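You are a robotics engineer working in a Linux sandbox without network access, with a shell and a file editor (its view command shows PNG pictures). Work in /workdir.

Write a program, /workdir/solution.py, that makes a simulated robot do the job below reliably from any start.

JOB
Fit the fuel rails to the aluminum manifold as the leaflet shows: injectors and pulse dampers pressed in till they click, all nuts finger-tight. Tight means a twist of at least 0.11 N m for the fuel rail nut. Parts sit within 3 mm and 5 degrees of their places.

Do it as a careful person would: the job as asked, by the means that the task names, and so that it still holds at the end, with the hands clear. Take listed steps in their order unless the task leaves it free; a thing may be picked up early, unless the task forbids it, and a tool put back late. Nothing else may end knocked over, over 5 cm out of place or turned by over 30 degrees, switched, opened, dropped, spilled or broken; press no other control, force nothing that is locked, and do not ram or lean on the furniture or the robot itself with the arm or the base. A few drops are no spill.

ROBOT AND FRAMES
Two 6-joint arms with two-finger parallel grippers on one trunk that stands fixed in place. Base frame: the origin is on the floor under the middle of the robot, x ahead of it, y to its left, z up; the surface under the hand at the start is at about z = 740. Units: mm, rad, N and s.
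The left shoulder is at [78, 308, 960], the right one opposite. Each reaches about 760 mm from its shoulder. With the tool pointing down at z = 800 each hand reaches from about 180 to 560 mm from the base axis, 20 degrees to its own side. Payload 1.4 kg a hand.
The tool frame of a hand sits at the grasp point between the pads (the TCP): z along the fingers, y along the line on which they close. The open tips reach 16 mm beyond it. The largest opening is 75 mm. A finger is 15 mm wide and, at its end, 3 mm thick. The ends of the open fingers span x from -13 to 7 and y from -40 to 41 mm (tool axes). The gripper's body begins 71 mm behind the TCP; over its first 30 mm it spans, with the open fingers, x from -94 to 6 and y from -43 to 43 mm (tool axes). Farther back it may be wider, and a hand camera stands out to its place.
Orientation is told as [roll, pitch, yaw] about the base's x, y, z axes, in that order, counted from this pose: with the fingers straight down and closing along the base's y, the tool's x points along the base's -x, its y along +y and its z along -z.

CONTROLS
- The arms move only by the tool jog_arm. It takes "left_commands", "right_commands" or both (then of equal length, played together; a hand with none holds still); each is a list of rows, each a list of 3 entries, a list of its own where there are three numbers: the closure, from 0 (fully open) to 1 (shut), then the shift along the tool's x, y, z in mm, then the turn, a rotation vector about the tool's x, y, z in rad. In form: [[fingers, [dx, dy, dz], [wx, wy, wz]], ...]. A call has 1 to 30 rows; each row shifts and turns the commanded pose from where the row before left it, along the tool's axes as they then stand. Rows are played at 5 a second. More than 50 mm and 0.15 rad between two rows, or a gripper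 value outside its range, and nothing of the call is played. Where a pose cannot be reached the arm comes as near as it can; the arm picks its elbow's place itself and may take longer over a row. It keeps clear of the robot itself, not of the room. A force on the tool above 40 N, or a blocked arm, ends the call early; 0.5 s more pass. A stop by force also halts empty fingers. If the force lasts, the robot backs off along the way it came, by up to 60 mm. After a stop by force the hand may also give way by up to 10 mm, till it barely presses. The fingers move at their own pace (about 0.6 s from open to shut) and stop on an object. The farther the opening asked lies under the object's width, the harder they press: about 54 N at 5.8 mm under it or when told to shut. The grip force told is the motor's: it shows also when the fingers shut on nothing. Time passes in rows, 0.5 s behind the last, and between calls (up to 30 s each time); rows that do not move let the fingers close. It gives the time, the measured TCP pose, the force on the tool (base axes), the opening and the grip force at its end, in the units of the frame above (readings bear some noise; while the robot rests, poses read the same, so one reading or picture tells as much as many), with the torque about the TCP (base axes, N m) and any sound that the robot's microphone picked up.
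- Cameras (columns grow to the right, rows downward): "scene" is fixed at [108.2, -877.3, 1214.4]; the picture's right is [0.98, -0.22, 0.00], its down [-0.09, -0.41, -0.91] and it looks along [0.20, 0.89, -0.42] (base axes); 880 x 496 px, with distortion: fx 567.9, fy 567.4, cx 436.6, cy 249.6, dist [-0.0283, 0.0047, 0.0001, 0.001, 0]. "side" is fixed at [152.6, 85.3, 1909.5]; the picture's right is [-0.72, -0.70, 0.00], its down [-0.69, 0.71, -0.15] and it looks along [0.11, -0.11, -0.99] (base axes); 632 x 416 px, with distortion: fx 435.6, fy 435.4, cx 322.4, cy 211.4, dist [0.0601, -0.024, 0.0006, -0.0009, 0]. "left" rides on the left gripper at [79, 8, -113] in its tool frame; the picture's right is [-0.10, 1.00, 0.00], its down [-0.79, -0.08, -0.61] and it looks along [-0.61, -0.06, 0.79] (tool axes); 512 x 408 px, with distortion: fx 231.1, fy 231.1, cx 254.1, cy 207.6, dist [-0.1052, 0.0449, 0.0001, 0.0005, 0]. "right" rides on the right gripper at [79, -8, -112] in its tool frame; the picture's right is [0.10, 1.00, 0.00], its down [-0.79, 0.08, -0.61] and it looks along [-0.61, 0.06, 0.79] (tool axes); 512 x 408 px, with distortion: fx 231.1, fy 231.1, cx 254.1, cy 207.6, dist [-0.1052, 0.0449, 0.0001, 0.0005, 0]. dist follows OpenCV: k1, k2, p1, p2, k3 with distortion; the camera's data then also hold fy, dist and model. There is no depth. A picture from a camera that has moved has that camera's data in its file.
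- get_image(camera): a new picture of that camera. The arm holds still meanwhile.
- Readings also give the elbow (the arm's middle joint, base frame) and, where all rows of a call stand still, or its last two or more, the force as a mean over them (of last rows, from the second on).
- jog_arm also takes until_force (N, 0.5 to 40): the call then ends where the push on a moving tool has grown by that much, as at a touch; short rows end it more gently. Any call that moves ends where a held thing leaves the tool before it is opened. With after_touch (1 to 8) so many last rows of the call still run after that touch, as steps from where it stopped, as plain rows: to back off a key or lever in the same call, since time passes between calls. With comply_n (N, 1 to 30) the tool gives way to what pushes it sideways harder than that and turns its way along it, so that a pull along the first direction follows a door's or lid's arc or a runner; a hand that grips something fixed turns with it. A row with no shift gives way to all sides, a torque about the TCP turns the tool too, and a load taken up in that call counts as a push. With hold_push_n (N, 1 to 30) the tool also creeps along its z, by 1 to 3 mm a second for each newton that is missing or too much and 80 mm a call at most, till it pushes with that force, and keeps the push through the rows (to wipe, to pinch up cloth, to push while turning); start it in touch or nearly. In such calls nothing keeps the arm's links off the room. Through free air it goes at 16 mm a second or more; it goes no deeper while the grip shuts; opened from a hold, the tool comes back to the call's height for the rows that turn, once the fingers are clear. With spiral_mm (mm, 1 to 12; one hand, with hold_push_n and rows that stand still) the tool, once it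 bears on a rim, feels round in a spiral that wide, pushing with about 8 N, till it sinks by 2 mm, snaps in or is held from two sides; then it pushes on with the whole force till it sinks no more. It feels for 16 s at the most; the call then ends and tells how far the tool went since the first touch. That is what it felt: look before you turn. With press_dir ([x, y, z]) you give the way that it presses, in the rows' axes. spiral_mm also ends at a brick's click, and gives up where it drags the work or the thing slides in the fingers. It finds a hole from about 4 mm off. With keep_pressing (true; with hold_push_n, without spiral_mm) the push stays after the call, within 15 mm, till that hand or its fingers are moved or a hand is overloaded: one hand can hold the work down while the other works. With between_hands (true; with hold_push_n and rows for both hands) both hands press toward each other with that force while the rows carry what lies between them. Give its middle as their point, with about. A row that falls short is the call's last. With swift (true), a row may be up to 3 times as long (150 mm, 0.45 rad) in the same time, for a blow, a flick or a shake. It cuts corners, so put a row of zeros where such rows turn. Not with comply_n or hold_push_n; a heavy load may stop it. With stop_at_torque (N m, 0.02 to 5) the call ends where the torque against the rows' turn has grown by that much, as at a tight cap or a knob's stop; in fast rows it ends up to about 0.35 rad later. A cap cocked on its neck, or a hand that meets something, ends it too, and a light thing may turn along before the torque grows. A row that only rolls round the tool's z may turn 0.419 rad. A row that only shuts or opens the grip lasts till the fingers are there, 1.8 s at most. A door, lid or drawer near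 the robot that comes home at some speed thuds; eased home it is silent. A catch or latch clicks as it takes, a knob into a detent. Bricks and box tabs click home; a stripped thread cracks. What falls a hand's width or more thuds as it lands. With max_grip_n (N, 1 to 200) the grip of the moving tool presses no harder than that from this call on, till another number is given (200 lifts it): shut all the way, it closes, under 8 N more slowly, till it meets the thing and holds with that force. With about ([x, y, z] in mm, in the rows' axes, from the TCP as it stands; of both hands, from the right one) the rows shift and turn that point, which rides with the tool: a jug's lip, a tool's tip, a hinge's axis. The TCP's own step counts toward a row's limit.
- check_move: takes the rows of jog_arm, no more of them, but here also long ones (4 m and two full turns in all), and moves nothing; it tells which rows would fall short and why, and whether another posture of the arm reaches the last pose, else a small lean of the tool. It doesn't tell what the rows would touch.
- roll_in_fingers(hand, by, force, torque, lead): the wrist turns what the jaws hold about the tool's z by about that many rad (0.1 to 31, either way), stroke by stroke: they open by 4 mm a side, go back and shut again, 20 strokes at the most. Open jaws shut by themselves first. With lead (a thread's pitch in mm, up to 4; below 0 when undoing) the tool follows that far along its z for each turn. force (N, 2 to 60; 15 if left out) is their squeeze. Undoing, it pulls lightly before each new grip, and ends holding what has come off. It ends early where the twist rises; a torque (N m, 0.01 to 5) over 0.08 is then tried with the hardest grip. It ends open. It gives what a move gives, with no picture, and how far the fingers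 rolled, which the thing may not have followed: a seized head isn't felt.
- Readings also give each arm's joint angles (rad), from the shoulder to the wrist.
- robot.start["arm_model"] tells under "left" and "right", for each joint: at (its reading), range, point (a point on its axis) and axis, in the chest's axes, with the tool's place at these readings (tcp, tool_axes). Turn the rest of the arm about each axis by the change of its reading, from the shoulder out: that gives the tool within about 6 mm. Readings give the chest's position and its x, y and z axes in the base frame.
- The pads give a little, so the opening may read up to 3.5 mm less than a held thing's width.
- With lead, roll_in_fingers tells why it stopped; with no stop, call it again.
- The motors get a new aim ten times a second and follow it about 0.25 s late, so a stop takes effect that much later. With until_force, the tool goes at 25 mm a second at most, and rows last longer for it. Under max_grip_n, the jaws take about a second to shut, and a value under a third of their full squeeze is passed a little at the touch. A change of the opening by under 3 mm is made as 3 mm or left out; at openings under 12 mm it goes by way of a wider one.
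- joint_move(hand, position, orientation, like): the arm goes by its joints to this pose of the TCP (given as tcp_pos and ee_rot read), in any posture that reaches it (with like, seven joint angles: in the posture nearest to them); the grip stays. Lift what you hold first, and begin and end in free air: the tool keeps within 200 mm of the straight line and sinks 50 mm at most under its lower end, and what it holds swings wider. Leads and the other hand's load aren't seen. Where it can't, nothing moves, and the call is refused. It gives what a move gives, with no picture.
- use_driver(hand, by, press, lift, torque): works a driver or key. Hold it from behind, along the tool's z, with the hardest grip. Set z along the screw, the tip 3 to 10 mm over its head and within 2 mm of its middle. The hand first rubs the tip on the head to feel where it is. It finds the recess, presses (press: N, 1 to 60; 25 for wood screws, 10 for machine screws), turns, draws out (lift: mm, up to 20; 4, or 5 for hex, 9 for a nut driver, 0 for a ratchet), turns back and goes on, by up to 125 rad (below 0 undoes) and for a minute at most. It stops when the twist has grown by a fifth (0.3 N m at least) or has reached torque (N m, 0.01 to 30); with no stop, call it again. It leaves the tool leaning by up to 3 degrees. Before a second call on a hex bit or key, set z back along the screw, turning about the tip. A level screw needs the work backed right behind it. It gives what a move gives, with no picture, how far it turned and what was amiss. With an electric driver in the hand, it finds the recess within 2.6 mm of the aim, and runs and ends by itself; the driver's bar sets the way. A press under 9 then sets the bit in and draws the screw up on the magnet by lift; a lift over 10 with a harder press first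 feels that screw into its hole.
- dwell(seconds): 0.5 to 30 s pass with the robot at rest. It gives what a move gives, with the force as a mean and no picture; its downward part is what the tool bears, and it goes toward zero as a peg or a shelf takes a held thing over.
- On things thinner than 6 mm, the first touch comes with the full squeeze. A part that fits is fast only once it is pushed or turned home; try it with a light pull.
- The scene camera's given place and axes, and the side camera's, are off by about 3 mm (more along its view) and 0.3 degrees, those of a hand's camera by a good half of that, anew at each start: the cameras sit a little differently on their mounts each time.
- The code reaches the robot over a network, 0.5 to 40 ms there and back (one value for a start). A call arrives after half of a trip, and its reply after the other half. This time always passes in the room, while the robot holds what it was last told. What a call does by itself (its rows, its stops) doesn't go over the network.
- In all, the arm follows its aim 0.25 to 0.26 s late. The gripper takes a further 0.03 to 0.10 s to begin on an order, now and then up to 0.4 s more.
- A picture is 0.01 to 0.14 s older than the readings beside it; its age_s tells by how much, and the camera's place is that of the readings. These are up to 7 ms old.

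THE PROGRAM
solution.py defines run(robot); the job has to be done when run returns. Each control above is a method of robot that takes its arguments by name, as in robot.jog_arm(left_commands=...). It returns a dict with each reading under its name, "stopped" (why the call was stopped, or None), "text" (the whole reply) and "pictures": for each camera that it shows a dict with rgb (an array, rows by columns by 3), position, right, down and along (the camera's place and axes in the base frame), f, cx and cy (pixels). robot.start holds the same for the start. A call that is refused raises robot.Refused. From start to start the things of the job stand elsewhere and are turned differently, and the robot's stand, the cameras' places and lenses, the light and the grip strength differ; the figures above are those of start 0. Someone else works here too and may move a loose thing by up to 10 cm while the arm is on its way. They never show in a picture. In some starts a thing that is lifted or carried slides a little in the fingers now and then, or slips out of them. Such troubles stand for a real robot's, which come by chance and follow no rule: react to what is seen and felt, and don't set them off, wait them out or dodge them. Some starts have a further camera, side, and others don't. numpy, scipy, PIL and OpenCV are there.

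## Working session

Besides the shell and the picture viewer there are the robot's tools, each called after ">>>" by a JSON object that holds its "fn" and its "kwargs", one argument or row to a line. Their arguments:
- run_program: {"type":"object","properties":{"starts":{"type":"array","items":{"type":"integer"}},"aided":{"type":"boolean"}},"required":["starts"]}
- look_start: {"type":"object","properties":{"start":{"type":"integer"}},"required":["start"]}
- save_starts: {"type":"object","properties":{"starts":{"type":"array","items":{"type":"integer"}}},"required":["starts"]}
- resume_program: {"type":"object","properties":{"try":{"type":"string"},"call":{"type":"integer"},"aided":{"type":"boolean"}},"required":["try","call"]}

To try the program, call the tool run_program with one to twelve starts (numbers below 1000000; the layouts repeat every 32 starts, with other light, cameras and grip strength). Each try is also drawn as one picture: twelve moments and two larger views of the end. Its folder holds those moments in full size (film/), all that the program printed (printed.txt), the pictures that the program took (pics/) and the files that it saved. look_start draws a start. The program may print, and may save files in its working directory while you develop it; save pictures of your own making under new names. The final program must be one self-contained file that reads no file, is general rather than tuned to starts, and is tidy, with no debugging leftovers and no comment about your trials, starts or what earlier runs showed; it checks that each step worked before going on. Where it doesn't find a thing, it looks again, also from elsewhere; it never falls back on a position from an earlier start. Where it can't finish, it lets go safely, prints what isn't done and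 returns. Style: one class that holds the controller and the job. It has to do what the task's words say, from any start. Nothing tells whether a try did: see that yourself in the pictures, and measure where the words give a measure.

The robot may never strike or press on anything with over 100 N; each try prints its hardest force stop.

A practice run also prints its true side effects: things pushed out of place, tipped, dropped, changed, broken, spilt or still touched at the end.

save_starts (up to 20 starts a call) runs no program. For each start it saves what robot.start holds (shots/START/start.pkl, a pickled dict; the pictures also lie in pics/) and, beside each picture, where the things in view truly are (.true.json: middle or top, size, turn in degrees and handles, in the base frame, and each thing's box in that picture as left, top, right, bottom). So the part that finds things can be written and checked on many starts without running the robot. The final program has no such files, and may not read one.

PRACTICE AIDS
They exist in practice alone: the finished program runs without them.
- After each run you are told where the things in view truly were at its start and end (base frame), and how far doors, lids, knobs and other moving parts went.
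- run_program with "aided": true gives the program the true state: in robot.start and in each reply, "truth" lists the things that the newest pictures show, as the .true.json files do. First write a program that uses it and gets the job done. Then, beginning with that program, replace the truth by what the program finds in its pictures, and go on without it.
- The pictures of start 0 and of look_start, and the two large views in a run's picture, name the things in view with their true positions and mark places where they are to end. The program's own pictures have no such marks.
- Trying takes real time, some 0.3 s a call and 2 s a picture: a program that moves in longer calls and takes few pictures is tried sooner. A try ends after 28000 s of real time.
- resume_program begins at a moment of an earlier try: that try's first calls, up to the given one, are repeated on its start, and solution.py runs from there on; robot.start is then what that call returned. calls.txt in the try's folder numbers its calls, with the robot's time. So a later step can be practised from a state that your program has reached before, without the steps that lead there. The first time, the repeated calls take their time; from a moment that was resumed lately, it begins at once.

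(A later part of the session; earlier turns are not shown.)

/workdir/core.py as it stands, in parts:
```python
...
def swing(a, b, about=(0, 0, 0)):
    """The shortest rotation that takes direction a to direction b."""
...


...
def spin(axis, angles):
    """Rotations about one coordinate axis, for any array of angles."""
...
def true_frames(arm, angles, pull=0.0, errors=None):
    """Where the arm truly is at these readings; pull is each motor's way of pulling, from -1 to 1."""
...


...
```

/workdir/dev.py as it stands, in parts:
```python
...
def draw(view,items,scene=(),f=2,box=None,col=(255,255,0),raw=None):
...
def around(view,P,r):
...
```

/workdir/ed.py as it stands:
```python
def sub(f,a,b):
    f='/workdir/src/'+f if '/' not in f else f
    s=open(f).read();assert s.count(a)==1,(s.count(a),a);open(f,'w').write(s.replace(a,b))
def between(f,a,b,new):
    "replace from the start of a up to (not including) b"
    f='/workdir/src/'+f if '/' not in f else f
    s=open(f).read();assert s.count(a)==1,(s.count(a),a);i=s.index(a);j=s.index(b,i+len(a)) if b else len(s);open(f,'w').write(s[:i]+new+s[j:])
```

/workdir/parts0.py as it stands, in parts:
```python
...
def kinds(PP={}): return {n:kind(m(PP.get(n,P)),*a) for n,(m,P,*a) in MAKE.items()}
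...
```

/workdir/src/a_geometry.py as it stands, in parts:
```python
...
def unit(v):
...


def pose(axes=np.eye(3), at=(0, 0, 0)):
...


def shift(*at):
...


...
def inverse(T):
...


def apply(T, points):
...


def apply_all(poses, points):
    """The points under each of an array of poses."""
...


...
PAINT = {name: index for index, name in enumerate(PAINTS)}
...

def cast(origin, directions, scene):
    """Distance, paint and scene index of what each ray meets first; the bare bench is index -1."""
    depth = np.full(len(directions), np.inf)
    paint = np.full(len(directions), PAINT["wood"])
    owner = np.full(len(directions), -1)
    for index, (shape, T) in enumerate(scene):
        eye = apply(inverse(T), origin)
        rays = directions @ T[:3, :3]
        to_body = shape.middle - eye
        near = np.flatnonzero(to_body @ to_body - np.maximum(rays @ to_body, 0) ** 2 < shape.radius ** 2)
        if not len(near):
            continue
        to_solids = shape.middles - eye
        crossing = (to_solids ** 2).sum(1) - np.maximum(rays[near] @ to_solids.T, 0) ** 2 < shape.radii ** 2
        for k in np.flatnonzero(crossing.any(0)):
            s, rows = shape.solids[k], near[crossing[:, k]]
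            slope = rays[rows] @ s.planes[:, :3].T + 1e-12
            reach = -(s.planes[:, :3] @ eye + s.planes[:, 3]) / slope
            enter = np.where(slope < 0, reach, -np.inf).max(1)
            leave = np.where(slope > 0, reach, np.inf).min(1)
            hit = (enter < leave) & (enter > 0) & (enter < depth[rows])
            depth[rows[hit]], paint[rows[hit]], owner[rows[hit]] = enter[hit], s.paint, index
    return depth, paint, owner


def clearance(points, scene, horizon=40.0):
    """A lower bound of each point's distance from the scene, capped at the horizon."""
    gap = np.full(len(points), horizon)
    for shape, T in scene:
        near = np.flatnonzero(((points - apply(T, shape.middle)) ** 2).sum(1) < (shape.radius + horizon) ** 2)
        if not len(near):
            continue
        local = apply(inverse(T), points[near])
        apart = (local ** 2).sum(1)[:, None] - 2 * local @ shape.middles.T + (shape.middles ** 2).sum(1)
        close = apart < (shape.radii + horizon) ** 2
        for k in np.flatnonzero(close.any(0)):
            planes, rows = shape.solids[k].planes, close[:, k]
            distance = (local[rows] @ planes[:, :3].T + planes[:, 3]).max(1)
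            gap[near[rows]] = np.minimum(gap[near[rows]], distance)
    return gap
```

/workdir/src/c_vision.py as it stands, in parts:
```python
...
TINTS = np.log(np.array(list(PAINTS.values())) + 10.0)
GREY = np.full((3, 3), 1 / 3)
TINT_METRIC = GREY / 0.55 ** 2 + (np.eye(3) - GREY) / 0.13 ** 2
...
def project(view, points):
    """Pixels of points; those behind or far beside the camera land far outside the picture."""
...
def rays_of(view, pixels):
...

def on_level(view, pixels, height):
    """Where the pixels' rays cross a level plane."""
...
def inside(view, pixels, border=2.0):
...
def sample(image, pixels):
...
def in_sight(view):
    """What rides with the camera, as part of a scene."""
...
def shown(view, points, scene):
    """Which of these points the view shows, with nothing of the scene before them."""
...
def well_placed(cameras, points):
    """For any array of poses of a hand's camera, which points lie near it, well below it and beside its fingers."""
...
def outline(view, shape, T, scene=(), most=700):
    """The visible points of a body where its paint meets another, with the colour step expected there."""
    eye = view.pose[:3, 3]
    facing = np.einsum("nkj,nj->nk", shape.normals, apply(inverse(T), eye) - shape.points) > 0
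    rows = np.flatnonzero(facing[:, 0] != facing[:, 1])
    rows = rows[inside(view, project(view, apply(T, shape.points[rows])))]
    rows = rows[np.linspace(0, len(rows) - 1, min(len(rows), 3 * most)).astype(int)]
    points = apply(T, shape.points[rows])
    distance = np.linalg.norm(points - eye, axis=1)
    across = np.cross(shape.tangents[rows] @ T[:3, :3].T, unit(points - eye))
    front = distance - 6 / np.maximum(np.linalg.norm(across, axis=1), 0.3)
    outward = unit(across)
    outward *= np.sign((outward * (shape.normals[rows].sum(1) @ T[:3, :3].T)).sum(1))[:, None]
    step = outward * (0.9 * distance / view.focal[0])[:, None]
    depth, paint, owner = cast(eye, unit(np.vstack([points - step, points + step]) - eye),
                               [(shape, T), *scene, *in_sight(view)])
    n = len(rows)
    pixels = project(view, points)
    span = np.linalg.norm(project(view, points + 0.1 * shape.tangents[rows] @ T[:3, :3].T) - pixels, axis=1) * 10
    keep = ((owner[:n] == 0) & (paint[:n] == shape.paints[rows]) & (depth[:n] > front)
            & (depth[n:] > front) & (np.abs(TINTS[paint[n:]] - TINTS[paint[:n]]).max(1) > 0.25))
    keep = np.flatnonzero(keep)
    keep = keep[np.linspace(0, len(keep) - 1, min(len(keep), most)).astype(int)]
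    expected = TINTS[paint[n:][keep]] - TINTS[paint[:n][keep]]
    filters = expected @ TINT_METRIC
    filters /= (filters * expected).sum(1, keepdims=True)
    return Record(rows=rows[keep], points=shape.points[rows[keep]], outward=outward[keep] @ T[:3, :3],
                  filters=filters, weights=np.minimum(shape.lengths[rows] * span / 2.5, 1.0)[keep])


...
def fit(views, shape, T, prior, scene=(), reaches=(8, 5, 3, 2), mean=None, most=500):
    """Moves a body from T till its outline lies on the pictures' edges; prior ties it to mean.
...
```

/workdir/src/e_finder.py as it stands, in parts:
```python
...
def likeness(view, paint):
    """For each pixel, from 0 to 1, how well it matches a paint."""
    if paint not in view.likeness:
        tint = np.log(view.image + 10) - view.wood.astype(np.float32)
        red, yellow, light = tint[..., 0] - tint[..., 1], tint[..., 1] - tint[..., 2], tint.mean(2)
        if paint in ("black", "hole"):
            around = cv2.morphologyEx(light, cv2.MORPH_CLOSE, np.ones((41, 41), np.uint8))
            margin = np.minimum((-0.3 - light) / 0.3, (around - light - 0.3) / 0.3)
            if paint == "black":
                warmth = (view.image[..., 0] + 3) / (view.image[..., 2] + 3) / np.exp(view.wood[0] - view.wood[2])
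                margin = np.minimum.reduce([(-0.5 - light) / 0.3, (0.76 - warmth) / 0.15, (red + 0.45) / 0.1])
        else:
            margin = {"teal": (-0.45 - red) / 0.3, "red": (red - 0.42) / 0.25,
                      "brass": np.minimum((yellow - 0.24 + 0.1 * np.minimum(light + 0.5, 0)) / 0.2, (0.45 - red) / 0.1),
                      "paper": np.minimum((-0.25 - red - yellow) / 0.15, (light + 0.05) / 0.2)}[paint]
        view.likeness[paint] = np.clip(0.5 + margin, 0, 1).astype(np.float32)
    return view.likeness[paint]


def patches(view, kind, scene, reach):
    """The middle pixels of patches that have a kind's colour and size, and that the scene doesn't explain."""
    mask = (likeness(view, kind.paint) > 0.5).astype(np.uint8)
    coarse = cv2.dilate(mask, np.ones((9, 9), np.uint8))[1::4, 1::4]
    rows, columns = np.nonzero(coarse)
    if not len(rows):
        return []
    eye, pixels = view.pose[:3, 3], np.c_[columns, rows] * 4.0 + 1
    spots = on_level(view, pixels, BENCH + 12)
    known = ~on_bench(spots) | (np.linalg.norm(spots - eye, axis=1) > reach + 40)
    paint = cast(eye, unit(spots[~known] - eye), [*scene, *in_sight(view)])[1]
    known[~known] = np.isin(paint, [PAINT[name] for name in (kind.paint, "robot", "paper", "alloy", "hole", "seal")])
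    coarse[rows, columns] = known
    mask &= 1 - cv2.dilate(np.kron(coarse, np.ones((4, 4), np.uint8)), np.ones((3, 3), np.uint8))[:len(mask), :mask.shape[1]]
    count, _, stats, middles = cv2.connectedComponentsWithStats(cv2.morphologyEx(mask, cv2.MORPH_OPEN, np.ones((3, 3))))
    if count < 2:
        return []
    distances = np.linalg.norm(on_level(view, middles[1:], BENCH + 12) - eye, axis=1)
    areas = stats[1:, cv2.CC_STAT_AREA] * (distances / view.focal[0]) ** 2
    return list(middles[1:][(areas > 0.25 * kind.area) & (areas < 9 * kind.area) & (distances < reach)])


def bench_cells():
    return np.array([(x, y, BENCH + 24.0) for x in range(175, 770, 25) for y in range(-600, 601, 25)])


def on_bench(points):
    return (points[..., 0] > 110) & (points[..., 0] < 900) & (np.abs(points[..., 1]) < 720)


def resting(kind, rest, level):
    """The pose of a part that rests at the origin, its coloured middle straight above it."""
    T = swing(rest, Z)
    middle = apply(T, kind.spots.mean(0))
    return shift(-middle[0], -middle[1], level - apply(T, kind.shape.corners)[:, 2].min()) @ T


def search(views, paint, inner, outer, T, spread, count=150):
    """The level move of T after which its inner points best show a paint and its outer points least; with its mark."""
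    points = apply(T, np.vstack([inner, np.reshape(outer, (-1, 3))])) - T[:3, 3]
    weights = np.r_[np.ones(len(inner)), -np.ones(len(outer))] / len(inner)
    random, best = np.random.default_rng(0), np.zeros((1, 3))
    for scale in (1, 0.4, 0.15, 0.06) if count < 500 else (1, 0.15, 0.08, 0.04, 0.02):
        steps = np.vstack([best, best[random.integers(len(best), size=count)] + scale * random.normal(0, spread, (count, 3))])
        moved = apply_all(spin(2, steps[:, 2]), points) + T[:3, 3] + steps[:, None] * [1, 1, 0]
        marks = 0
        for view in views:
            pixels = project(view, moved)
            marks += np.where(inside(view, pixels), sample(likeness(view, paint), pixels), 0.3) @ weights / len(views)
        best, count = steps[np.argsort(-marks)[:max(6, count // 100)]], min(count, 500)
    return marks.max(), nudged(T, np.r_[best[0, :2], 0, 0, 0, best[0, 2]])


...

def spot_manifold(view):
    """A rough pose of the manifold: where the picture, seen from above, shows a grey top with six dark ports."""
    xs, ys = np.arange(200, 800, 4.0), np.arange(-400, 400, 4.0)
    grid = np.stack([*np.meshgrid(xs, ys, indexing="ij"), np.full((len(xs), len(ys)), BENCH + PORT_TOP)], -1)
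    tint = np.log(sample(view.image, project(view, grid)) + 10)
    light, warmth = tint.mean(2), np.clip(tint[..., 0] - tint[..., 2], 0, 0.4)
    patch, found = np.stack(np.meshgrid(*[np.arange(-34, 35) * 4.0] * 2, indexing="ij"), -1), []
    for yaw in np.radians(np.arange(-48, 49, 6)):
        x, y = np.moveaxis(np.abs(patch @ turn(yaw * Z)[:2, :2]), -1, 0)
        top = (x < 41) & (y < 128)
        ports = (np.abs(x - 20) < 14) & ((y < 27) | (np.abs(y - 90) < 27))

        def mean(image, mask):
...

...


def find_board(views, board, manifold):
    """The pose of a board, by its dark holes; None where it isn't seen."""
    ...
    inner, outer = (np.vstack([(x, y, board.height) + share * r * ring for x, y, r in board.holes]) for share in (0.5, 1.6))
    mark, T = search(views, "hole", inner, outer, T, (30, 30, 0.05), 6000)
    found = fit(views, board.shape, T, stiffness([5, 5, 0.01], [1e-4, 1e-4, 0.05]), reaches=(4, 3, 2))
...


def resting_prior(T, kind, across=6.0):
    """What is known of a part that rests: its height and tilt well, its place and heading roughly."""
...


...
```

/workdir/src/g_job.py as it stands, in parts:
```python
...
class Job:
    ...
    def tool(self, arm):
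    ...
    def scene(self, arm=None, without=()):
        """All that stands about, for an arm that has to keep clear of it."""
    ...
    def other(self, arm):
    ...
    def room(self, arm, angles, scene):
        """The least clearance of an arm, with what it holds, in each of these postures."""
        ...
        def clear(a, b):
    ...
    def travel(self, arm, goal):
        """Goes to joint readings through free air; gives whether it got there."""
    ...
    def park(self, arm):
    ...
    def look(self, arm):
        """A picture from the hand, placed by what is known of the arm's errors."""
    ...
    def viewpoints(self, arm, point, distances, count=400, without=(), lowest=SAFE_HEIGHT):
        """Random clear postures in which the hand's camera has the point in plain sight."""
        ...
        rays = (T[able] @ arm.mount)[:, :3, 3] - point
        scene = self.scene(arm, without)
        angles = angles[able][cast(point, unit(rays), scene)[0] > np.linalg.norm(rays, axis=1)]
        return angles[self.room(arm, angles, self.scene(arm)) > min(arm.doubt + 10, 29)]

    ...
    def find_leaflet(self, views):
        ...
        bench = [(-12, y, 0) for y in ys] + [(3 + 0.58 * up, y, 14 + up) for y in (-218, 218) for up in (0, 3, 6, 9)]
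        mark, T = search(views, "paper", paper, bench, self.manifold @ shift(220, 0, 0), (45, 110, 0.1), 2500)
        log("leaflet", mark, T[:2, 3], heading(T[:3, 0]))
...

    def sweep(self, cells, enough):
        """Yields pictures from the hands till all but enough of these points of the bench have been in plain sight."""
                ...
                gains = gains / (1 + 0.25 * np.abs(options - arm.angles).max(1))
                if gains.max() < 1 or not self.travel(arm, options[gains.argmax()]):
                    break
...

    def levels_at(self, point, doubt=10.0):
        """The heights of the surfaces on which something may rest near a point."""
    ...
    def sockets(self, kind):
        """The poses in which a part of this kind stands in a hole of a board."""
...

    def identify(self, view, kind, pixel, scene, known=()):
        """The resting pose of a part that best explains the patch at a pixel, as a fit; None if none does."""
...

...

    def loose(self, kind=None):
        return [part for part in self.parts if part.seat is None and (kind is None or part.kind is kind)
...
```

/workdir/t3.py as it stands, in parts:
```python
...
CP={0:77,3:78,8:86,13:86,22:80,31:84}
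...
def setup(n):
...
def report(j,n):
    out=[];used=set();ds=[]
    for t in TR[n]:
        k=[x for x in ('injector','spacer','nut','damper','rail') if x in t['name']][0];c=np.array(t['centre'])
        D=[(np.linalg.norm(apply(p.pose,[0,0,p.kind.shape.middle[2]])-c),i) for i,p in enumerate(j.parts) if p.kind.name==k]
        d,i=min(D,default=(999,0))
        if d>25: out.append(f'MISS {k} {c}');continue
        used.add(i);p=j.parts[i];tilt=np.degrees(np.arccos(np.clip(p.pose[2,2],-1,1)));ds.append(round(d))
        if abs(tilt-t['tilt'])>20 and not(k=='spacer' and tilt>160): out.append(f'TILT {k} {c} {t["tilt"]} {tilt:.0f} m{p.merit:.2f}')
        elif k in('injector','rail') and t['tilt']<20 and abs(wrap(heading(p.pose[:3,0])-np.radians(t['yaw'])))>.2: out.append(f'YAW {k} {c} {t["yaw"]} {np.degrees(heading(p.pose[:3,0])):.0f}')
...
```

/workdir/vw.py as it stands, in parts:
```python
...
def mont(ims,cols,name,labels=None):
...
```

View /workdir/v/a.png

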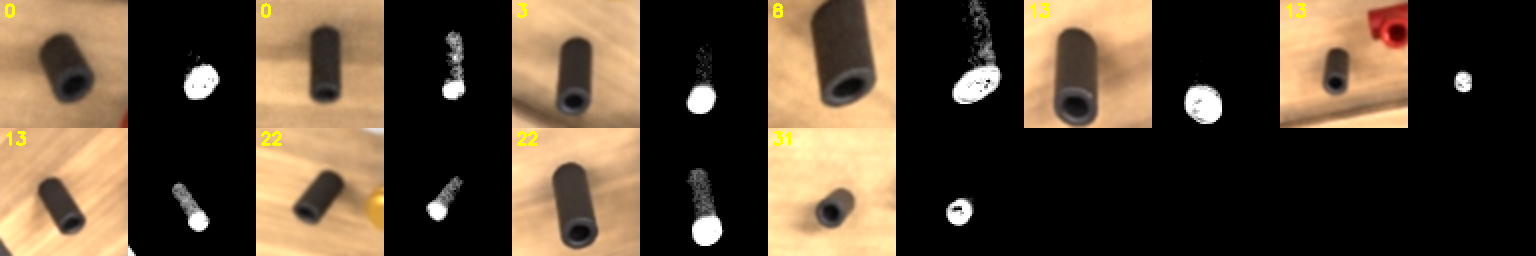

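```bash
cd /workdir && export OMP_NUM_THREADS=1 && rm v/a.png && python - <<'E'
from ed import *
between('a_geometry.py','def cast(','def clearance(','''def cast(origin, directions, scene):
    """Distance, paint, scene index and surface normal of what each ray meets first; the bare bench is index -1."""
    depth = np.full(len(directions), np.inf)
    paint = np.full(len(directions), PAINT["wood"])
    owner = np.full(len(directions), -1)
    normal = np.tile(Z, (len(directions), 1))
    for index, (shape, T) in enumerate(scene):
        eye = apply(inverse(T), origin)
        rays = directions @ T[:3, :3]
        to_body = shape.middle - eye
        near = np.flatnonzero(to_body @ to_body - np.maximum(rays @ to_body, 0) ** 2 < shape.radius ** 2)
        if not len(near):
            continue
        to_solids = shape.middles - eye
        crossing = (to_solids ** 2).sum(1) - np.maximum(rays[near] @ to_solids.T, 0) ** 2 < shape.radii ** 2
        for k in np.flatnonzero(crossing.any(0)):
            s, rows = shape.solids[k], near[crossing[:, k]]
            slope = rays[rows] @ s.planes[:, :3].T + 1e-12
            reach = -(s.planes[:, :3] @ eye + s.planes[:, 3]) / slope
            entries = np.where(slope < 0, reach, -np.inf)
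            enter, leave = entries.max(1), np.where(slope > 0, reach, np.inf).min(1)
            hit = (enter < leave) & (enter > 0) & (enter < depth[rows])
            rows = rows[hit]
            depth[rows], paint[rows], owner[rows] = enter[hit], s.paint, index
            normal[rows] = s.planes[entries[hit].argmax(1), :3] @ T[:3, :3].T
    return depth, paint, owner, normal


''')
sub('c_vision.py','''    depth, paint, owner = cast(eye, unit(np.vstack([points - step, points + step]) - eye),
                               [(shape, T), *scene, *in_sight(view)])''','''    depth, paint, owner, _ = cast(eye, unit(np.vstack([points - step, points + step]) - eye),
                                  [(shape, T), *scene, *in_sight(view)])''')
between('e_finder.py','''            around = cv2.morphologyEx''','''        else:
            margin = {"teal"''','''            around = cv2.morphologyEx(light, cv2.MORPH_CLOSE, np.ones((55, 55), np.uint8))
            margin = np.minimum((-0.3 - light) / 0.3, (around - light - 0.3) / 0.3)
            if paint == "black":
                warmth = (view.image[..., 0] + 3) / (view.image[..., 2] + 3) / np.exp(view.wood[0] - view.wood[2])
                margin = np.minimum.reduce([margin - 0.7 * np.clip((warmth - 0.6) / 0.25, 0, 1), (1.12 - warmth) / 0.2,
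                                            (red + 0.45) / 0.1])
''')
between('e_finder.py','def patches(','def bench_cells','''def mask_known(view, scene):
    """Marks the pixels that show known things other than wood, or what lies off the bench."""
    columns, rows = np.meshgrid(np.arange(0, view.size[0] + 3, 4.0), np.arange(0, view.size[1] + 3, 4.0))
    eye, spots = view.pose[:3, 3], on_level(view, np.c_[columns.ravel(), rows.ravel()] + 1.5, BENCH + 12)
    known = ~on_bench(spots)
    known[~known] = cast(eye, unit(spots[~known] - eye), [*scene, *in_sight(view)])[1] != PAINT["wood"]
    known = np.kron(known.reshape(rows.shape), np.ones((4, 4))).astype(np.uint8)
    view.known = cv2.dilate(known, np.ones((5, 5), np.uint8))[:view.size[1], :view.size[0]] > 0


def patches(view, kind, reach):
    """The patches that have a kind's colour and size and show nothing known, with their middles and some pixels."""
    mask = ((likeness(view, kind.paint) > 0.5) & ~view.known).astype(np.uint8)
    count, labels, stats, middles = cv2.connectedComponentsWithStats(cv2.morphologyEx(mask, cv2.MORPH_OPEN, np.ones((3, 3))))
    found = []
    for k in range(1, count):
        spot = on_level(view, middles[k], BENCH + 18)[0]
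        distance = np.linalg.norm(spot - view.pose[:3, 3])
        area = stats[k, cv2.CC_STAT_AREA] * (distance / view.focal[0]) ** 2
        if distance < reach and 0.35 * kind.area < area < 9 * kind.area:
            pixels = np.argwhere(labels == k)[:, ::-1]
            found.append(Record(middle=middles[k], spot=spot, area=area, scale=view.focal[0] / distance, box=stats[k, :4],
                                pixels=pixels[np.random.default_rng(0).permutation(len(pixels))[:50]]))
    return found


''')
sub('e_finder.py','(points[..., 0] > 110) & (points[..., 0] < 900) & (np.abs(points[..., 1]) < 720)','(points[..., 0] > 140) & (points[..., 0] < 860) & (np.abs(points[..., 1]) < 680)')
between('e_finder.py','def search(','def spot_manifold','''def climb(merit, poses, spread, count=80, scales=(1, 0.4, 0.15)):
    """From these poses, random level steps (x, y, heading) towards the highest merit; gives it and its pose."""
    random = np.random.default_rng(0)
    for scale in scales:
        steps = scale * random.normal(0, spread, (count, 3))
        moved = poses[random.integers(len(poses), size=count)]
        moved[:, :3, :3] = spin(2, steps[:, 2])[:, :3, :3] @ moved[:, :3, :3]
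        moved[:, :2, 3] += steps[:, :2]
        poses = np.r_[poses, moved]
        marks = merit(poses)
        poses, count = poses[np.argsort(-marks)[:max(5, count // 100)]], min(count, 500)
    return marks.max(), poses[0]


def showing(view, paint, pixels, unknown=0.3):
    return np.where(inside(view, pixels), sample(likeness(view, paint), pixels), unknown)


def contrast(views, paint, inner, outer):
    """A merit of poses: how much better their inner points show a paint than their outer points."""
    points, weights = np.vstack([inner, outer]), np.r_[np.ones(len(inner)), -np.ones(len(outer))] / len(inner)
    return lambda poses: np.mean([showing(view, paint, project(view, apply_all(poses, points))) @ weights
                                  for view in views], axis=0)


def guesses(view, kind, patch, levels, most=4):
    """The resting poses in which the part's colour and a patch best cover each other."""
    grain = 1.4 * np.sqrt(kind.area / len(kind.spots)) * patch.scale + 0.5
    evidence = np.where(view.known, np.float32(0.6), likeness(view, kind.paint))
    centre = kind.spots.mean(0)

    def overlap(poses):
        pixels = project(view, apply_all(poses, kind.spots - centre)).astype(np.float32)
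        gaps = ((pixels ** 2).sum(2)[..., None] - 2 * pixels @ patch.pixels.T).min(1) + (patch.pixels ** 2).sum(1)
        return np.where(inside(view, pixels), sample(evidence, pixels), 0.6).mean(1) * (1 / (1 + gaps / grain ** 2)).mean(1)

    found = []
    for rest, level in itertools.product(kind.rests, levels):
        T = resting(kind, rest, level) @ shift(centre)
        upright = kind.round and abs(rest[2]) > 0.9
        poses = shift(on_level(view, patch.middle, T[2, 3])[0] * [1, 1, 0]) @ SPINS[:1 if upright else None] @ T
        marks = overlap(poses)
        spread = np.sqrt(kind.spots.var(0).sum()) * (0.6 if kind.name == "rail" else 0.2)
        peaks = [k for k in np.argsort(-marks) if marks[k] >= max(marks[k - 1], marks[(k + 1) % len(marks)])]
        found += [climb(overlap, poses[k:k + 1], (spread, spread, 0.15)) for k in peaks[:3]]
    found.sort(key=lambda item: -item[0])
    return [T @ shift(-centre) for mark, T in found[:most] if mark > max(0.3, 0.75 * found[0][0])]


def misfit(view, pixels, scene):
    """How much of the pixels' colours is left over once each paint gets a colour of its own, shaded by its slope."""
    _, paint, _, normal = cast(view.pose[:3, 3], rays_of(view, pixels), [*scene, *in_sight(view)])
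    tint = np.log(sample(view.image, pixels[None])[0] + 10) @ np.linalg.cholesky(TINT_METRIC + GREY / 0.2 ** 2)
    left = 0.0
    for index in np.unique(paint):
        rows = paint == index
        usual = (TINTS[index] - TINTS[PAINT["wood"]] + view.wood) @ np.linalg.cholesky(TINT_METRIC + GREY / 0.2 ** 2)
        A = np.vstack([np.c_[np.ones(rows.sum()), normal[rows] - normal[rows].mean(0)], np.eye(4) * 2])
        b = np.vstack([tint[rows] - usual, np.zeros((4, 3))])
        left += np.log1p(((A @ np.linalg.lstsq(A, b, rcond=None)[0] - b) ** 2).sum(1)).sum()
    return left / len(pixels)


def best_rest(view, patch, tries, scene):
    """Fits each try (a kind and a resting pose) and gives the fit that explains the patch best, or None."""
    fits = []
    for kind, T in tries:
        found = fit([view], kind.shape, T, resting_prior(T), scene, (5, 3, 2, 2), most=200)
        spots = apply(found.pose, kind.spots)
        visible = shown(view, spots, scene)
        if visible.mean() > 0.25 and found.count > 8:
            found.kind, found.visible = kind, visible.mean()
            found.merit = found.score * showing(view, kind.paint, project(view, spots[None, visible])).mean()
            fits.append(found)
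    if not fits:
        return None
    corners = np.vstack([patch.pixels, *[project(view, apply(f.pose, f.kind.shape.corners)) for f in fits]])
    low, high = np.maximum(corners.min(0) - 3, 0), np.minimum(corners.max(0) + 3, view.size - 1)
    step = max(1.0, np.sqrt(np.prod(high - low) / 2500))
    window = np.stack(np.meshgrid(*[np.arange(a, b, step) for a, b in zip(low, high)]), -1).reshape(-1, 2)
    for found in fits:
        found.misfit = misfit(view, window, [(found.kind.shape, found.pose), *scene])
    fits.sort(key=lambda found: found.misfit)
    fits[0].rivals = fits[1:]
    return fits[0]


''')
sub('e_finder.py','mark, T = search(views, "hole", inner, outer, T, (30, 30, 0.05), 6000)','mark, T = climb(contrast(views, "hole", inner, outer), T[None], (30, 30, 0.05), 6000, (1, 0.15, 0.08, 0.04))')
sub('g_job.py','mark, T = search(views, "paper", paper, bench, self.manifold @ shift(220, 0, 0), (45, 110, 0.1), 2500)','''mark, T = climb(contrast(views, "paper", paper, bench), self.manifold[None] @ shift(220, 0, 0), (45, 110, 0.1),
                        2500, (1, 0.15, 0.08, 0.04, 0.02))''')
sub('e_finder.py','def resting_prior(T, kind, across=6.0):','def resting_prior(T, across=6.0):')
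between('g_job.py','    def identify(','    def loose(','''    def identify(self, view, patch, paint, known=()):
        """The fit of a resting part of this paint that best explains a patch, or None."""
        tries = list(known)
        for kind in self.kinds.values():
            if kind.paint == paint and patch.area < 9 * kind.area:
                tries += [(kind, T) for T in guesses(view, kind, patch, self.levels_at(patch.spot, 20))]
                for T in self.sockets(kind):
                    if np.linalg.norm(project(view, apply(T, kind.spots.mean(0))) - patch.middle) < 12 * patch.scale:
                        poses = T @ SPINS[:1 if kind.round else None]
                        marks = showing(view, paint, project(view, apply_all(poses, kind.spots))).mean(1)
                        tries.append((kind, poses[marks.argmax()]))
        found = best_rest(view, patch, tries, self.scene(without=self.loose()))
        if found:
            DEBUG.append((view, found.kind, found))
        return found if found and found.merit > 0.3 else None

    def notice(self, view, reach=380.0):
        """Adds the parts that a picture shows newly or better than before, and forgets those that it shows gone."""
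        fixed = self.scene(without=self.loose())
        mask_known(view, fixed)
        near = np.array([shift(x, y, 0) for x in (-5, 0, 5) for y in (-5, 0, 5)])
        for part in self.loose():
            spots = apply(part.pose, part.kind.spots)
            if well_placed(view.pose, spots).all() and shown(view, spots, self.scene(without=[part])).all():
                if showing(view, part.kind.paint, project(view, apply_all(near, spots))).mean(1).max() < 0.25:
                    log("gone", part.kind.name, part.pose[:3, 3])
                    self.forget(part)
        for kind in (self.kinds[name] for name in ("rail", "injector", "nut", "spacer")):
            for patch in patches(view, kind, reach):
                there = [part for part in self.loose() if np.linalg.norm(project(view, apply(
                    part.pose, part.kind.shape.corners if kind.paint == "black" else part.kind.spots))
                    - patch.middle, axis=1).min() < 5 * patch.scale and kind.paint in ("black", part.kind.paint)]
                if len(there) > 1 or there and (there[0].kind.paint != kind.paint or there[0].worth > 0.6 * patch.scale):
                    continue
                found = self.identify(view, patch, kind.paint, [(part.kind, part.pose) for part in there])
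                if found and all(found.merit * found.visible * patch.scale > part.worth for part in there):
                    for part in there:
                        self.forget(part)
                    self.parts.append(Record(kind=found.kind, pose=found.pose, seat=None, merit=found.merit,
                                             worth=found.merit * found.visible * patch.scale))

    def forget(self, part):
        self.parts = [other for other in self.parts if other is not part]

''')
E
cat > t4.py <<'E'
from t3 import *
ims=[];L=[]
for n in CP:
    j,V=setup(n);t=time.time();core.DEBUG.clear()
    for v in V: j.notice(v)
    report(j,n);print(round(time.time()-t),len(core.DEBUG))
    if n in eval(sys.argv[1]):
      for v,k,f in core.DEBUG:
        ims.append(draw(v,[(k.shape,f.pose)],f=2,box=around(v,apply(f.pose,k.shape.middle),32)));L.append(f'{k.name[:1]} {f.score:.2f} {f.merit:.2f}')
mont(ims[:84],14,'a',L)
E
python t4.py 0,13
```

```text
0 [1, 3, 4, 15, 13, 7, 5, 9, 8, 1, 2, 1, 3] MISS spacer [ 182. -139.  758.]; MISS injector [303. 241. 749.]; MISS injector [385. 305. 780.]; extra spacer [274. -20. 740.] t0 m0.65; extra damper [ 446. -131.  740.] t0 m0.57; extra damper [ 571. -101.  740.] t0 m0.63
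6 36
   0 #0 gone spacer [227.49 411.49 747.66]
   0 #0 gone spacer [ 205.53 -352.21  747.59]
3 [3, 5, 7, 3, 17, 16, 10, 10, 9, 1, 10, 4, 5, 5] MISS injector [224. 130. 749.]; MISS nut [ 405. -414.  747.]; TILT nut [ 333. -274.  761.] 0 82 m0.63; extra spacer [227. 646. 740.] t0 m0.37; extra nut [ 385. -415.  764.] t82 m0.36; extra spacer [ 443. -451.  740.] t0 m0.35; extra damper [ 356. -178.  756.] t0 m0.57; extra damper [ 220. -333.  755.] t90 m0.51; extra rail [ 237. -106.  740.] t0 m0.45
8 53
8 [8, 11, 10, 8, 22, 4, 13, 5, 10, 11, 5, 11, 8, 12, 10, 6] TILT spacer [ 700. -286.  758.] 0 90 m0.42; TILT nut [ 495. -393.  761.] 0 82 m0.52; extra rail [346.  53. 739.] t0 m0.81; extra rail [ 391. -223.  740.] t0 m0.71; extra rail [ 391. -224.  739.] t0 m0.76; extra damper [ 480. -282.  767.] t180 m0.74; extra spacer [ 324. -232.  740.] t1 m0.66; extra damper [ 691. -367.  767.] t180 m0.67; extra rail [ 390. -254.  740.] t1 m0.53; extra spacer [ 322. -232.  740.] t0 m0.66
9 64
13 [6, 6, 9, 8, 17, 13, 13, 12, 12, 13, 12, 7, 7, 8] TILT spacer [ 423. -240.  760.] 0 90 m0.40; MISS injector [297. 257. 749.]; MISS nut [ 507. -291.  745.]; extra rail [229. -71. 740.] t0 m0.80; extra spacer [148.  24. 748.] t90 m0.32; extra spacer [740. 684. 748.] t90 m0.44; extra damper [ 345. -420.  755.] t90 m0.86; extra nut [ 496. -310.  756.] t0 m0.32; extra spacer [ 541. -126.  740.] t0 m0.76; extra spacer [ 252. -233.  740.] t0 m0.73; extra damper [599. -74. 767.] t180 m0.65; extra nut [ 493. -281.  764.] t82 m0.54
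8 47
22 [4, 1, 4, 5, 11, 13, 7, 4, 4, 8, 5, 3, 4, 2] MISS injector [523. 380. 749.]; MISS nut [193.  64. 745.]; extra rail [242. 168. 740.] t0 m0.38; extra damper [ 637. -169.  740.] t0 m0.94; extra spacer [545. -33. 740.] t0 m0.71; extra spacer [ 164. -344.  740.] t0 m0.37; extra rail [ 221. -123.  739.] t1 m0.49; extra spacer [542. -33. 740.] t0 m0.84
9 50
31 [5, 7, 7, 8, 18, 20, 10, 11, 9, 4, 1, 3, 8, 8, 6, 10] TILT nut [ 481. -195.  761.] 0 82 m0.51; TILT nut [ 474. -164.  761.] 0 180 m0.36; TILT nut [333.  -4. 745.] 0 180 m0.63; extra spacer [389. 173. 740.] t0 m0.64; extra damper [ 540. -326.  755.] t90 m0.33; extra nut [ 481. -174.  764.] t82 m0.52; extra damper [ 656. -279.  740.] t0 m0.55
9 71
```

View /workdir/v/a.png

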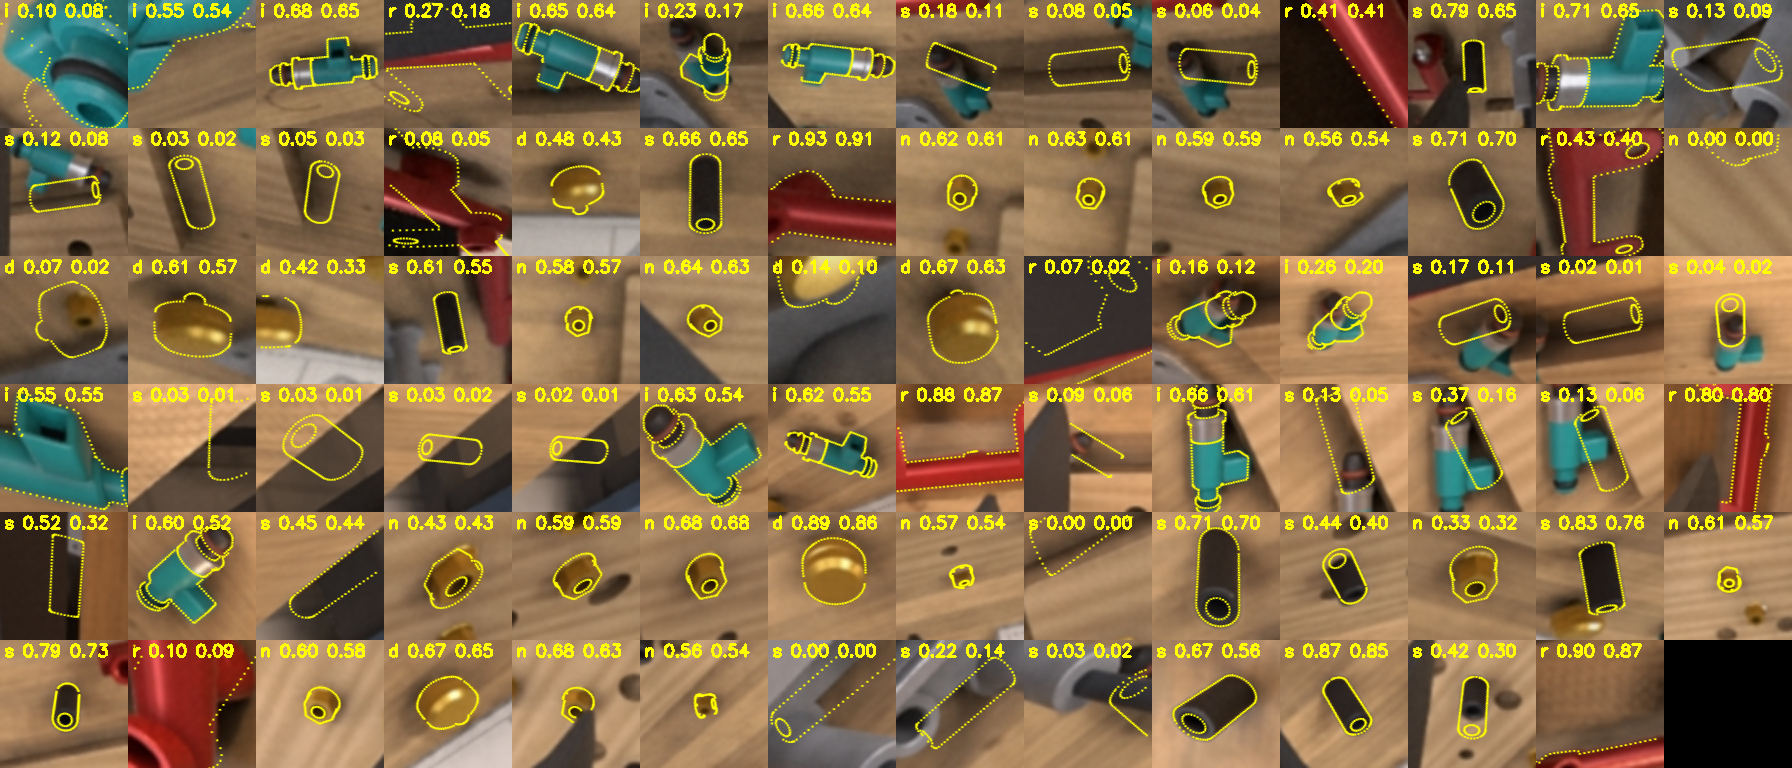

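```bash
cd /workdir && export OMP_NUM_THREADS=1 && python - <<'E'
from ed import *
sub('e_finder.py','def guesses(view, kind, patch, levels, most=4):\n    """The resting poses in which the part\'s colour and a patch best cover each other."""','def guesses(view, kind, patch, rests, most=4):\n    """These resting poses, turned and shifted so that the part\'s colour and a patch best cover each other."""')
sub('e_finder.py','''    for rest, level in itertools.product(kind.rests, levels):
        T = resting(kind, rest, level) @ shift(centre)
        upright = kind.round and abs(rest[2]) > 0.9
''','''    for T in np.array(rests) @ shift(centre):
        T[:2, 3] = 0
        upright = kind.round and abs(T[2, 2]) > 0.9
''')
between('e_finder.py','def resting(','def climb(','''def resting(kind, rest, level):
    """The pose of a part that rests on a level with this way in its own axes pointing up."""
    T = swing(rest, Z)
    return shift(0, 0, level - apply(T, kind.shape.corners)[:, 2].min()) @ T


''')
sub('e_finder.py','scene, (5, 3, 2, 2), most=200)','scene, (round(2 + 3 * patch.scale), 4, 3, 2), most=200)')
between('g_job.py','    def identify(','    def forget(','''    def identify(self, view, patch, paint, known=()):
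        """The fit of a resting part of this paint that best explains a patch, or None."""
        tries = list(known)
        for kind in self.kinds.values():
            if kind.paint == paint and patch.area < 9 * kind.area:
                rests = [resting(kind, rest, level) for rest in kind.rests for level in self.levels_at(patch.spot, 20)]
                tries += [(kind, T) for T in guesses(view, kind, patch, rests)]
                for socket in self.sockets(kind):
                    if np.linalg.norm(project(view, apply(socket, kind.spots.mean(0))) - patch.middle) < 14 * patch.scale:
                        tries += [(kind, T) for T in guesses(view, kind, patch, [socket], 2)]
        found = best_rest(view, patch, tries, self.scene(without=self.loose()))
        if found:
            DEBUG.append((view, found.kind, found))
        return found

    def notice(self, view, reach=380.0):
        """Adds the parts that a picture shows newly or better than before, and forgets those that it shows gone."""
        mask_known(view, self.scene(without=self.loose()) + self.loads())
        near = np.array([shift(x, y, 0) for x in (-5, 0, 5) for y in (-5, 0, 5)])
        for part in self.loose():
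            spots = apply(part.pose, part.kind.spots)
            if well_placed(view.pose, spots).all() and shown(view, spots, self.scene(without=[part]) + self.loads()).all():
                if showing(view, part.kind.paint, project(view, apply_all(near, spots))).mean(1).max() < 0.25:
                    log("gone", part.kind.name, part.pose[:3, 3])
                    self.forget(part)
        for kind in (self.kinds[name] for name in ("rail", "injector", "nut", "spacer")):
            for patch in patches(view, kind, reach):
                there = [part for part in self.loose() if kind.paint in ("black", part.kind.paint)
                         and touches(view, part, patch)]
                if len(there) > 1 or there and (there[0].kind.paint != kind.paint or there[0].worth > 0.6 * patch.scale):
                    continue
                found = self.identify(view, patch, kind.paint, [(part.kind, part.pose) for part in there])
                if found and found.merit > (0.35 if kind.paint == "black" else 0.1):
                    self.enter(found, found.merit * found.visible * patch.scale, there)

    def enter(self, found, worth, same):
        """Lists a newly fitted part, unless a better sighting claims its patch or its room."""
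        spots = apply(found.pose, found.kind.spots)
        same = same + [part for part in self.loose() if part.kind.paint == found.kind.paint
                       and (clearance(spots, [(part.kind.shape, part.pose)]) < 1).mean() > 0.1]
        if all(worth > part.worth for part in same):
            part = same[0] if same else Record(seat=None, mishaps=0)
            self.parts = [other for other in self.parts if not any(other is old for old in same)] + [part]
            part.kind, part.pose, part.merit, part.worth = found.kind, found.pose, found.merit * found.visible, worth

    def loads(self):
        """What the hands hold, as part of a scene."""
        return [(arm.held.kind.shape, self.tool(arm) @ inverse(arm.grasp)) for arm in self.arms if arm.held]

    def inspect(self, part):
        """Takes a close look at a loose part from a new side; gives whether it is still listed."""
        middle = apply(part.pose, part.kind.shape.middle)
        distances = (210, 260) if part.kind.name == "rail" else (150, 200)
        for arm in sorted(self.arms, key=lambda arm: -arm.side * middle[1]):
            options = self.viewpoints(arm, middle, distances, 1200, [part], 45)
            if not arm.held and len(options):
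                eyes = unit((true_frames(arm, options)[:, 6] @ arm.mount)[:, :3, 3] - middle)
                cost = 6 * np.abs(eyes[:, 2] - 0.78) + 0.4 * np.abs(options - arm.angles).max(1)
                cost += 2 * np.maximum(eyes @ getattr(part, "seen_from", 0 * Z) - 0.5, 0)
                if self.go(arm, options[cost.argmin()]):
                    part.worth, part.seen_from = min(part.worth, 0.15), eyes[cost.argmin()]
                    self.notice(self.look(arm))
                    break
        if part.worth <= 0.15:
            self.forget(part)
        return any(part is other for other in self.parts)

    def go(self, arm, goal):
        """Travels to joint readings, first parking the other arm if it is in the way."""
        other = self.other(arm)
        alone = self.room(arm, goal[None], self.scene())[0]
        if self.room(arm, goal[None], self.scene(arm))[0] < min(alone, 25) - 0.1:
            self.park(other)
        return self.travel(arm, goal) or self.park(other) and self.travel(arm, goal)

    def survey(self):
        """Finds the boards and the loose parts."""
        views = list(self.sweep(bench_cells(), 12))
        boards = [(board, find_board(views, board, self.manifold)) for board in (RACK, TRAY)]
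        self.boards = [(board, T) for board, T in boards if T is not None]
        while views:
            self.notice(views.pop())
        for part in sorted(self.loose(), key=lambda part: part.pose[1, 3]):
            if part.merit < 0.45 and any(part is other for other in self.parts):
                self.inspect(part)

''')
sub('e_finder.py','def bench_cells','''def touches(view, part, patch):
    """Whether a known part accounts for a good share of a patch."""
    pixels = project(view, apply(part.pose, part.kind.shape.points[::7]))
    return (np.linalg.norm(pixels[:, None] - patch.pixels, axis=2).min(0) < 5 * patch.scale).mean() > 0.3


def bench_cells''')
sub('g_job.py','''        scene = self.scene(arm, without)
        angles = angles[able][cast(point, unit(rays), scene)[0] > np.linalg.norm(rays, axis=1)]
        return angles[self.room(arm, angles, self.scene(arm)) > min(arm.doubt + 10, 29)]''','''        angles = angles[able][cast(point, unit(rays), self.scene(without=without))[0] > np.linalg.norm(rays, axis=1)]
        return angles[self.room(arm, angles, self.scene()) > min(arm.doubt + 10, 29)] if len(angles) else angles''')
sub('g_job.py','if gains.max() < 1 or not self.travel(arm, options[gains.argmax()]):','if gains.max() < 1 or not self.go(arm, options[gains.argmax()]):')
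sub('/workdir/t3.py',"c=np.array(t['centre'])\n","c=np.array(t['centre'])+off\n")
sub('/workdir/t3.py',"out=[];used=set();ds=[]","out=[];used=set();ds=[];m=j.manifold[:3,3];off=(m-(m/50).round()*50)*[1,1,0]")
sub('/workdir/t3.py',"apply(p.pose,[0,0,p.kind.shape.middle[2]])","apply(p.pose,p.kind.shape.middle)")
sub('/workdir/t3.py',"f'MISS {k} {c}'","f'MISS {k} {c.round()}'")
sub('/workdir/t3.py',"f'TILT {k} {c} ","f'TILT {k} {c.round()} ")
E
python t4.py 0,
```

```text
0 [2, 3, 4, 3, 2, 1, 3, 4, 2, 2, 2, 3, 2, 4] MISS spacer [ 182. -138.  758.]; MISS injector [385. 306. 780.]; extra damper [ 446. -132.  740.] t0 m0.58; extra damper [ 571. -101.  740.] t0 m0.66
6 32
   0 #0 gone spacer [227.65 412.   747.67]
   0 #0 gone spacer [ 205.52 -352.18  747.59]
3 [4, 2, 1, 3, 2, 2, 2, 2, 2, 1, 2, 19, 7, 2, 1] MISS nut [ 410. -412.  747.]; TILT nut [ 338. -272.  761.] 0 82 m0.65; extra spacer [227. 646. 740.] t0 m0.37; extra nut [ 385. -415.  764.] t82 m0.36; extra damper [ 356. -178.  756.] t0 m0.57; extra damper [ 220. -333.  755.] t90 m0.51
7 50
8 [2, 12, 4, 2, 3, 1, 1, 3, 5, 3, 1, 1, 2, 8, 4, 1] TILT spacer [ 695. -290.  758.] 0 90 m0.42; TILT nut [ 490. -397.  761.] 0 82 m0.52; extra damper [ 480. -282.  767.] t180 m0.74; extra damper [ 691. -367.  767.] t180 m0.67
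8 62
13 [4, 4, 4, 3, 2, 2, 1, 2, 5, 4, 1, 1, 1, 1, 3, 7] TILT spacer [ 427. -246.  760.] 0 90 m0.40; TILT nut [ 511. -297.  745.] 0 82 m0.64; extra spacer [740. 684. 748.] t90 m0.38; extra damper [ 345. -420.  756.] t90 m0.86; extra nut [ 496. -310.  756.] t0 m0.32; extra damper [599. -74. 767.] t180 m0.65
5 39
22 [2, 1, 2, 3, 1, 2, 16, 3, 3, 1, 2, 1, 7, 1, 2, 1] extra damper [ 637. -169.  740.] t0 m0.94; extra spacer [ 163. -345.  740.] t0 m0.15
7 45
31 [6, 2, 2, 3, 2, 2, 3, 3, 3, 3, 3, 1, 10, 12, 2] MISS spacer [555. -82. 758.]; TILT nut [ 489. -195.  761.] 0 82 m0.52; TILT nut [ 482. -164.  761.] 0 82 m0.53; extra damper [ 540. -326.  755.] t90 m0.34; extra damper [ 656. -279.  740.] t0 m0.45
10 67
```

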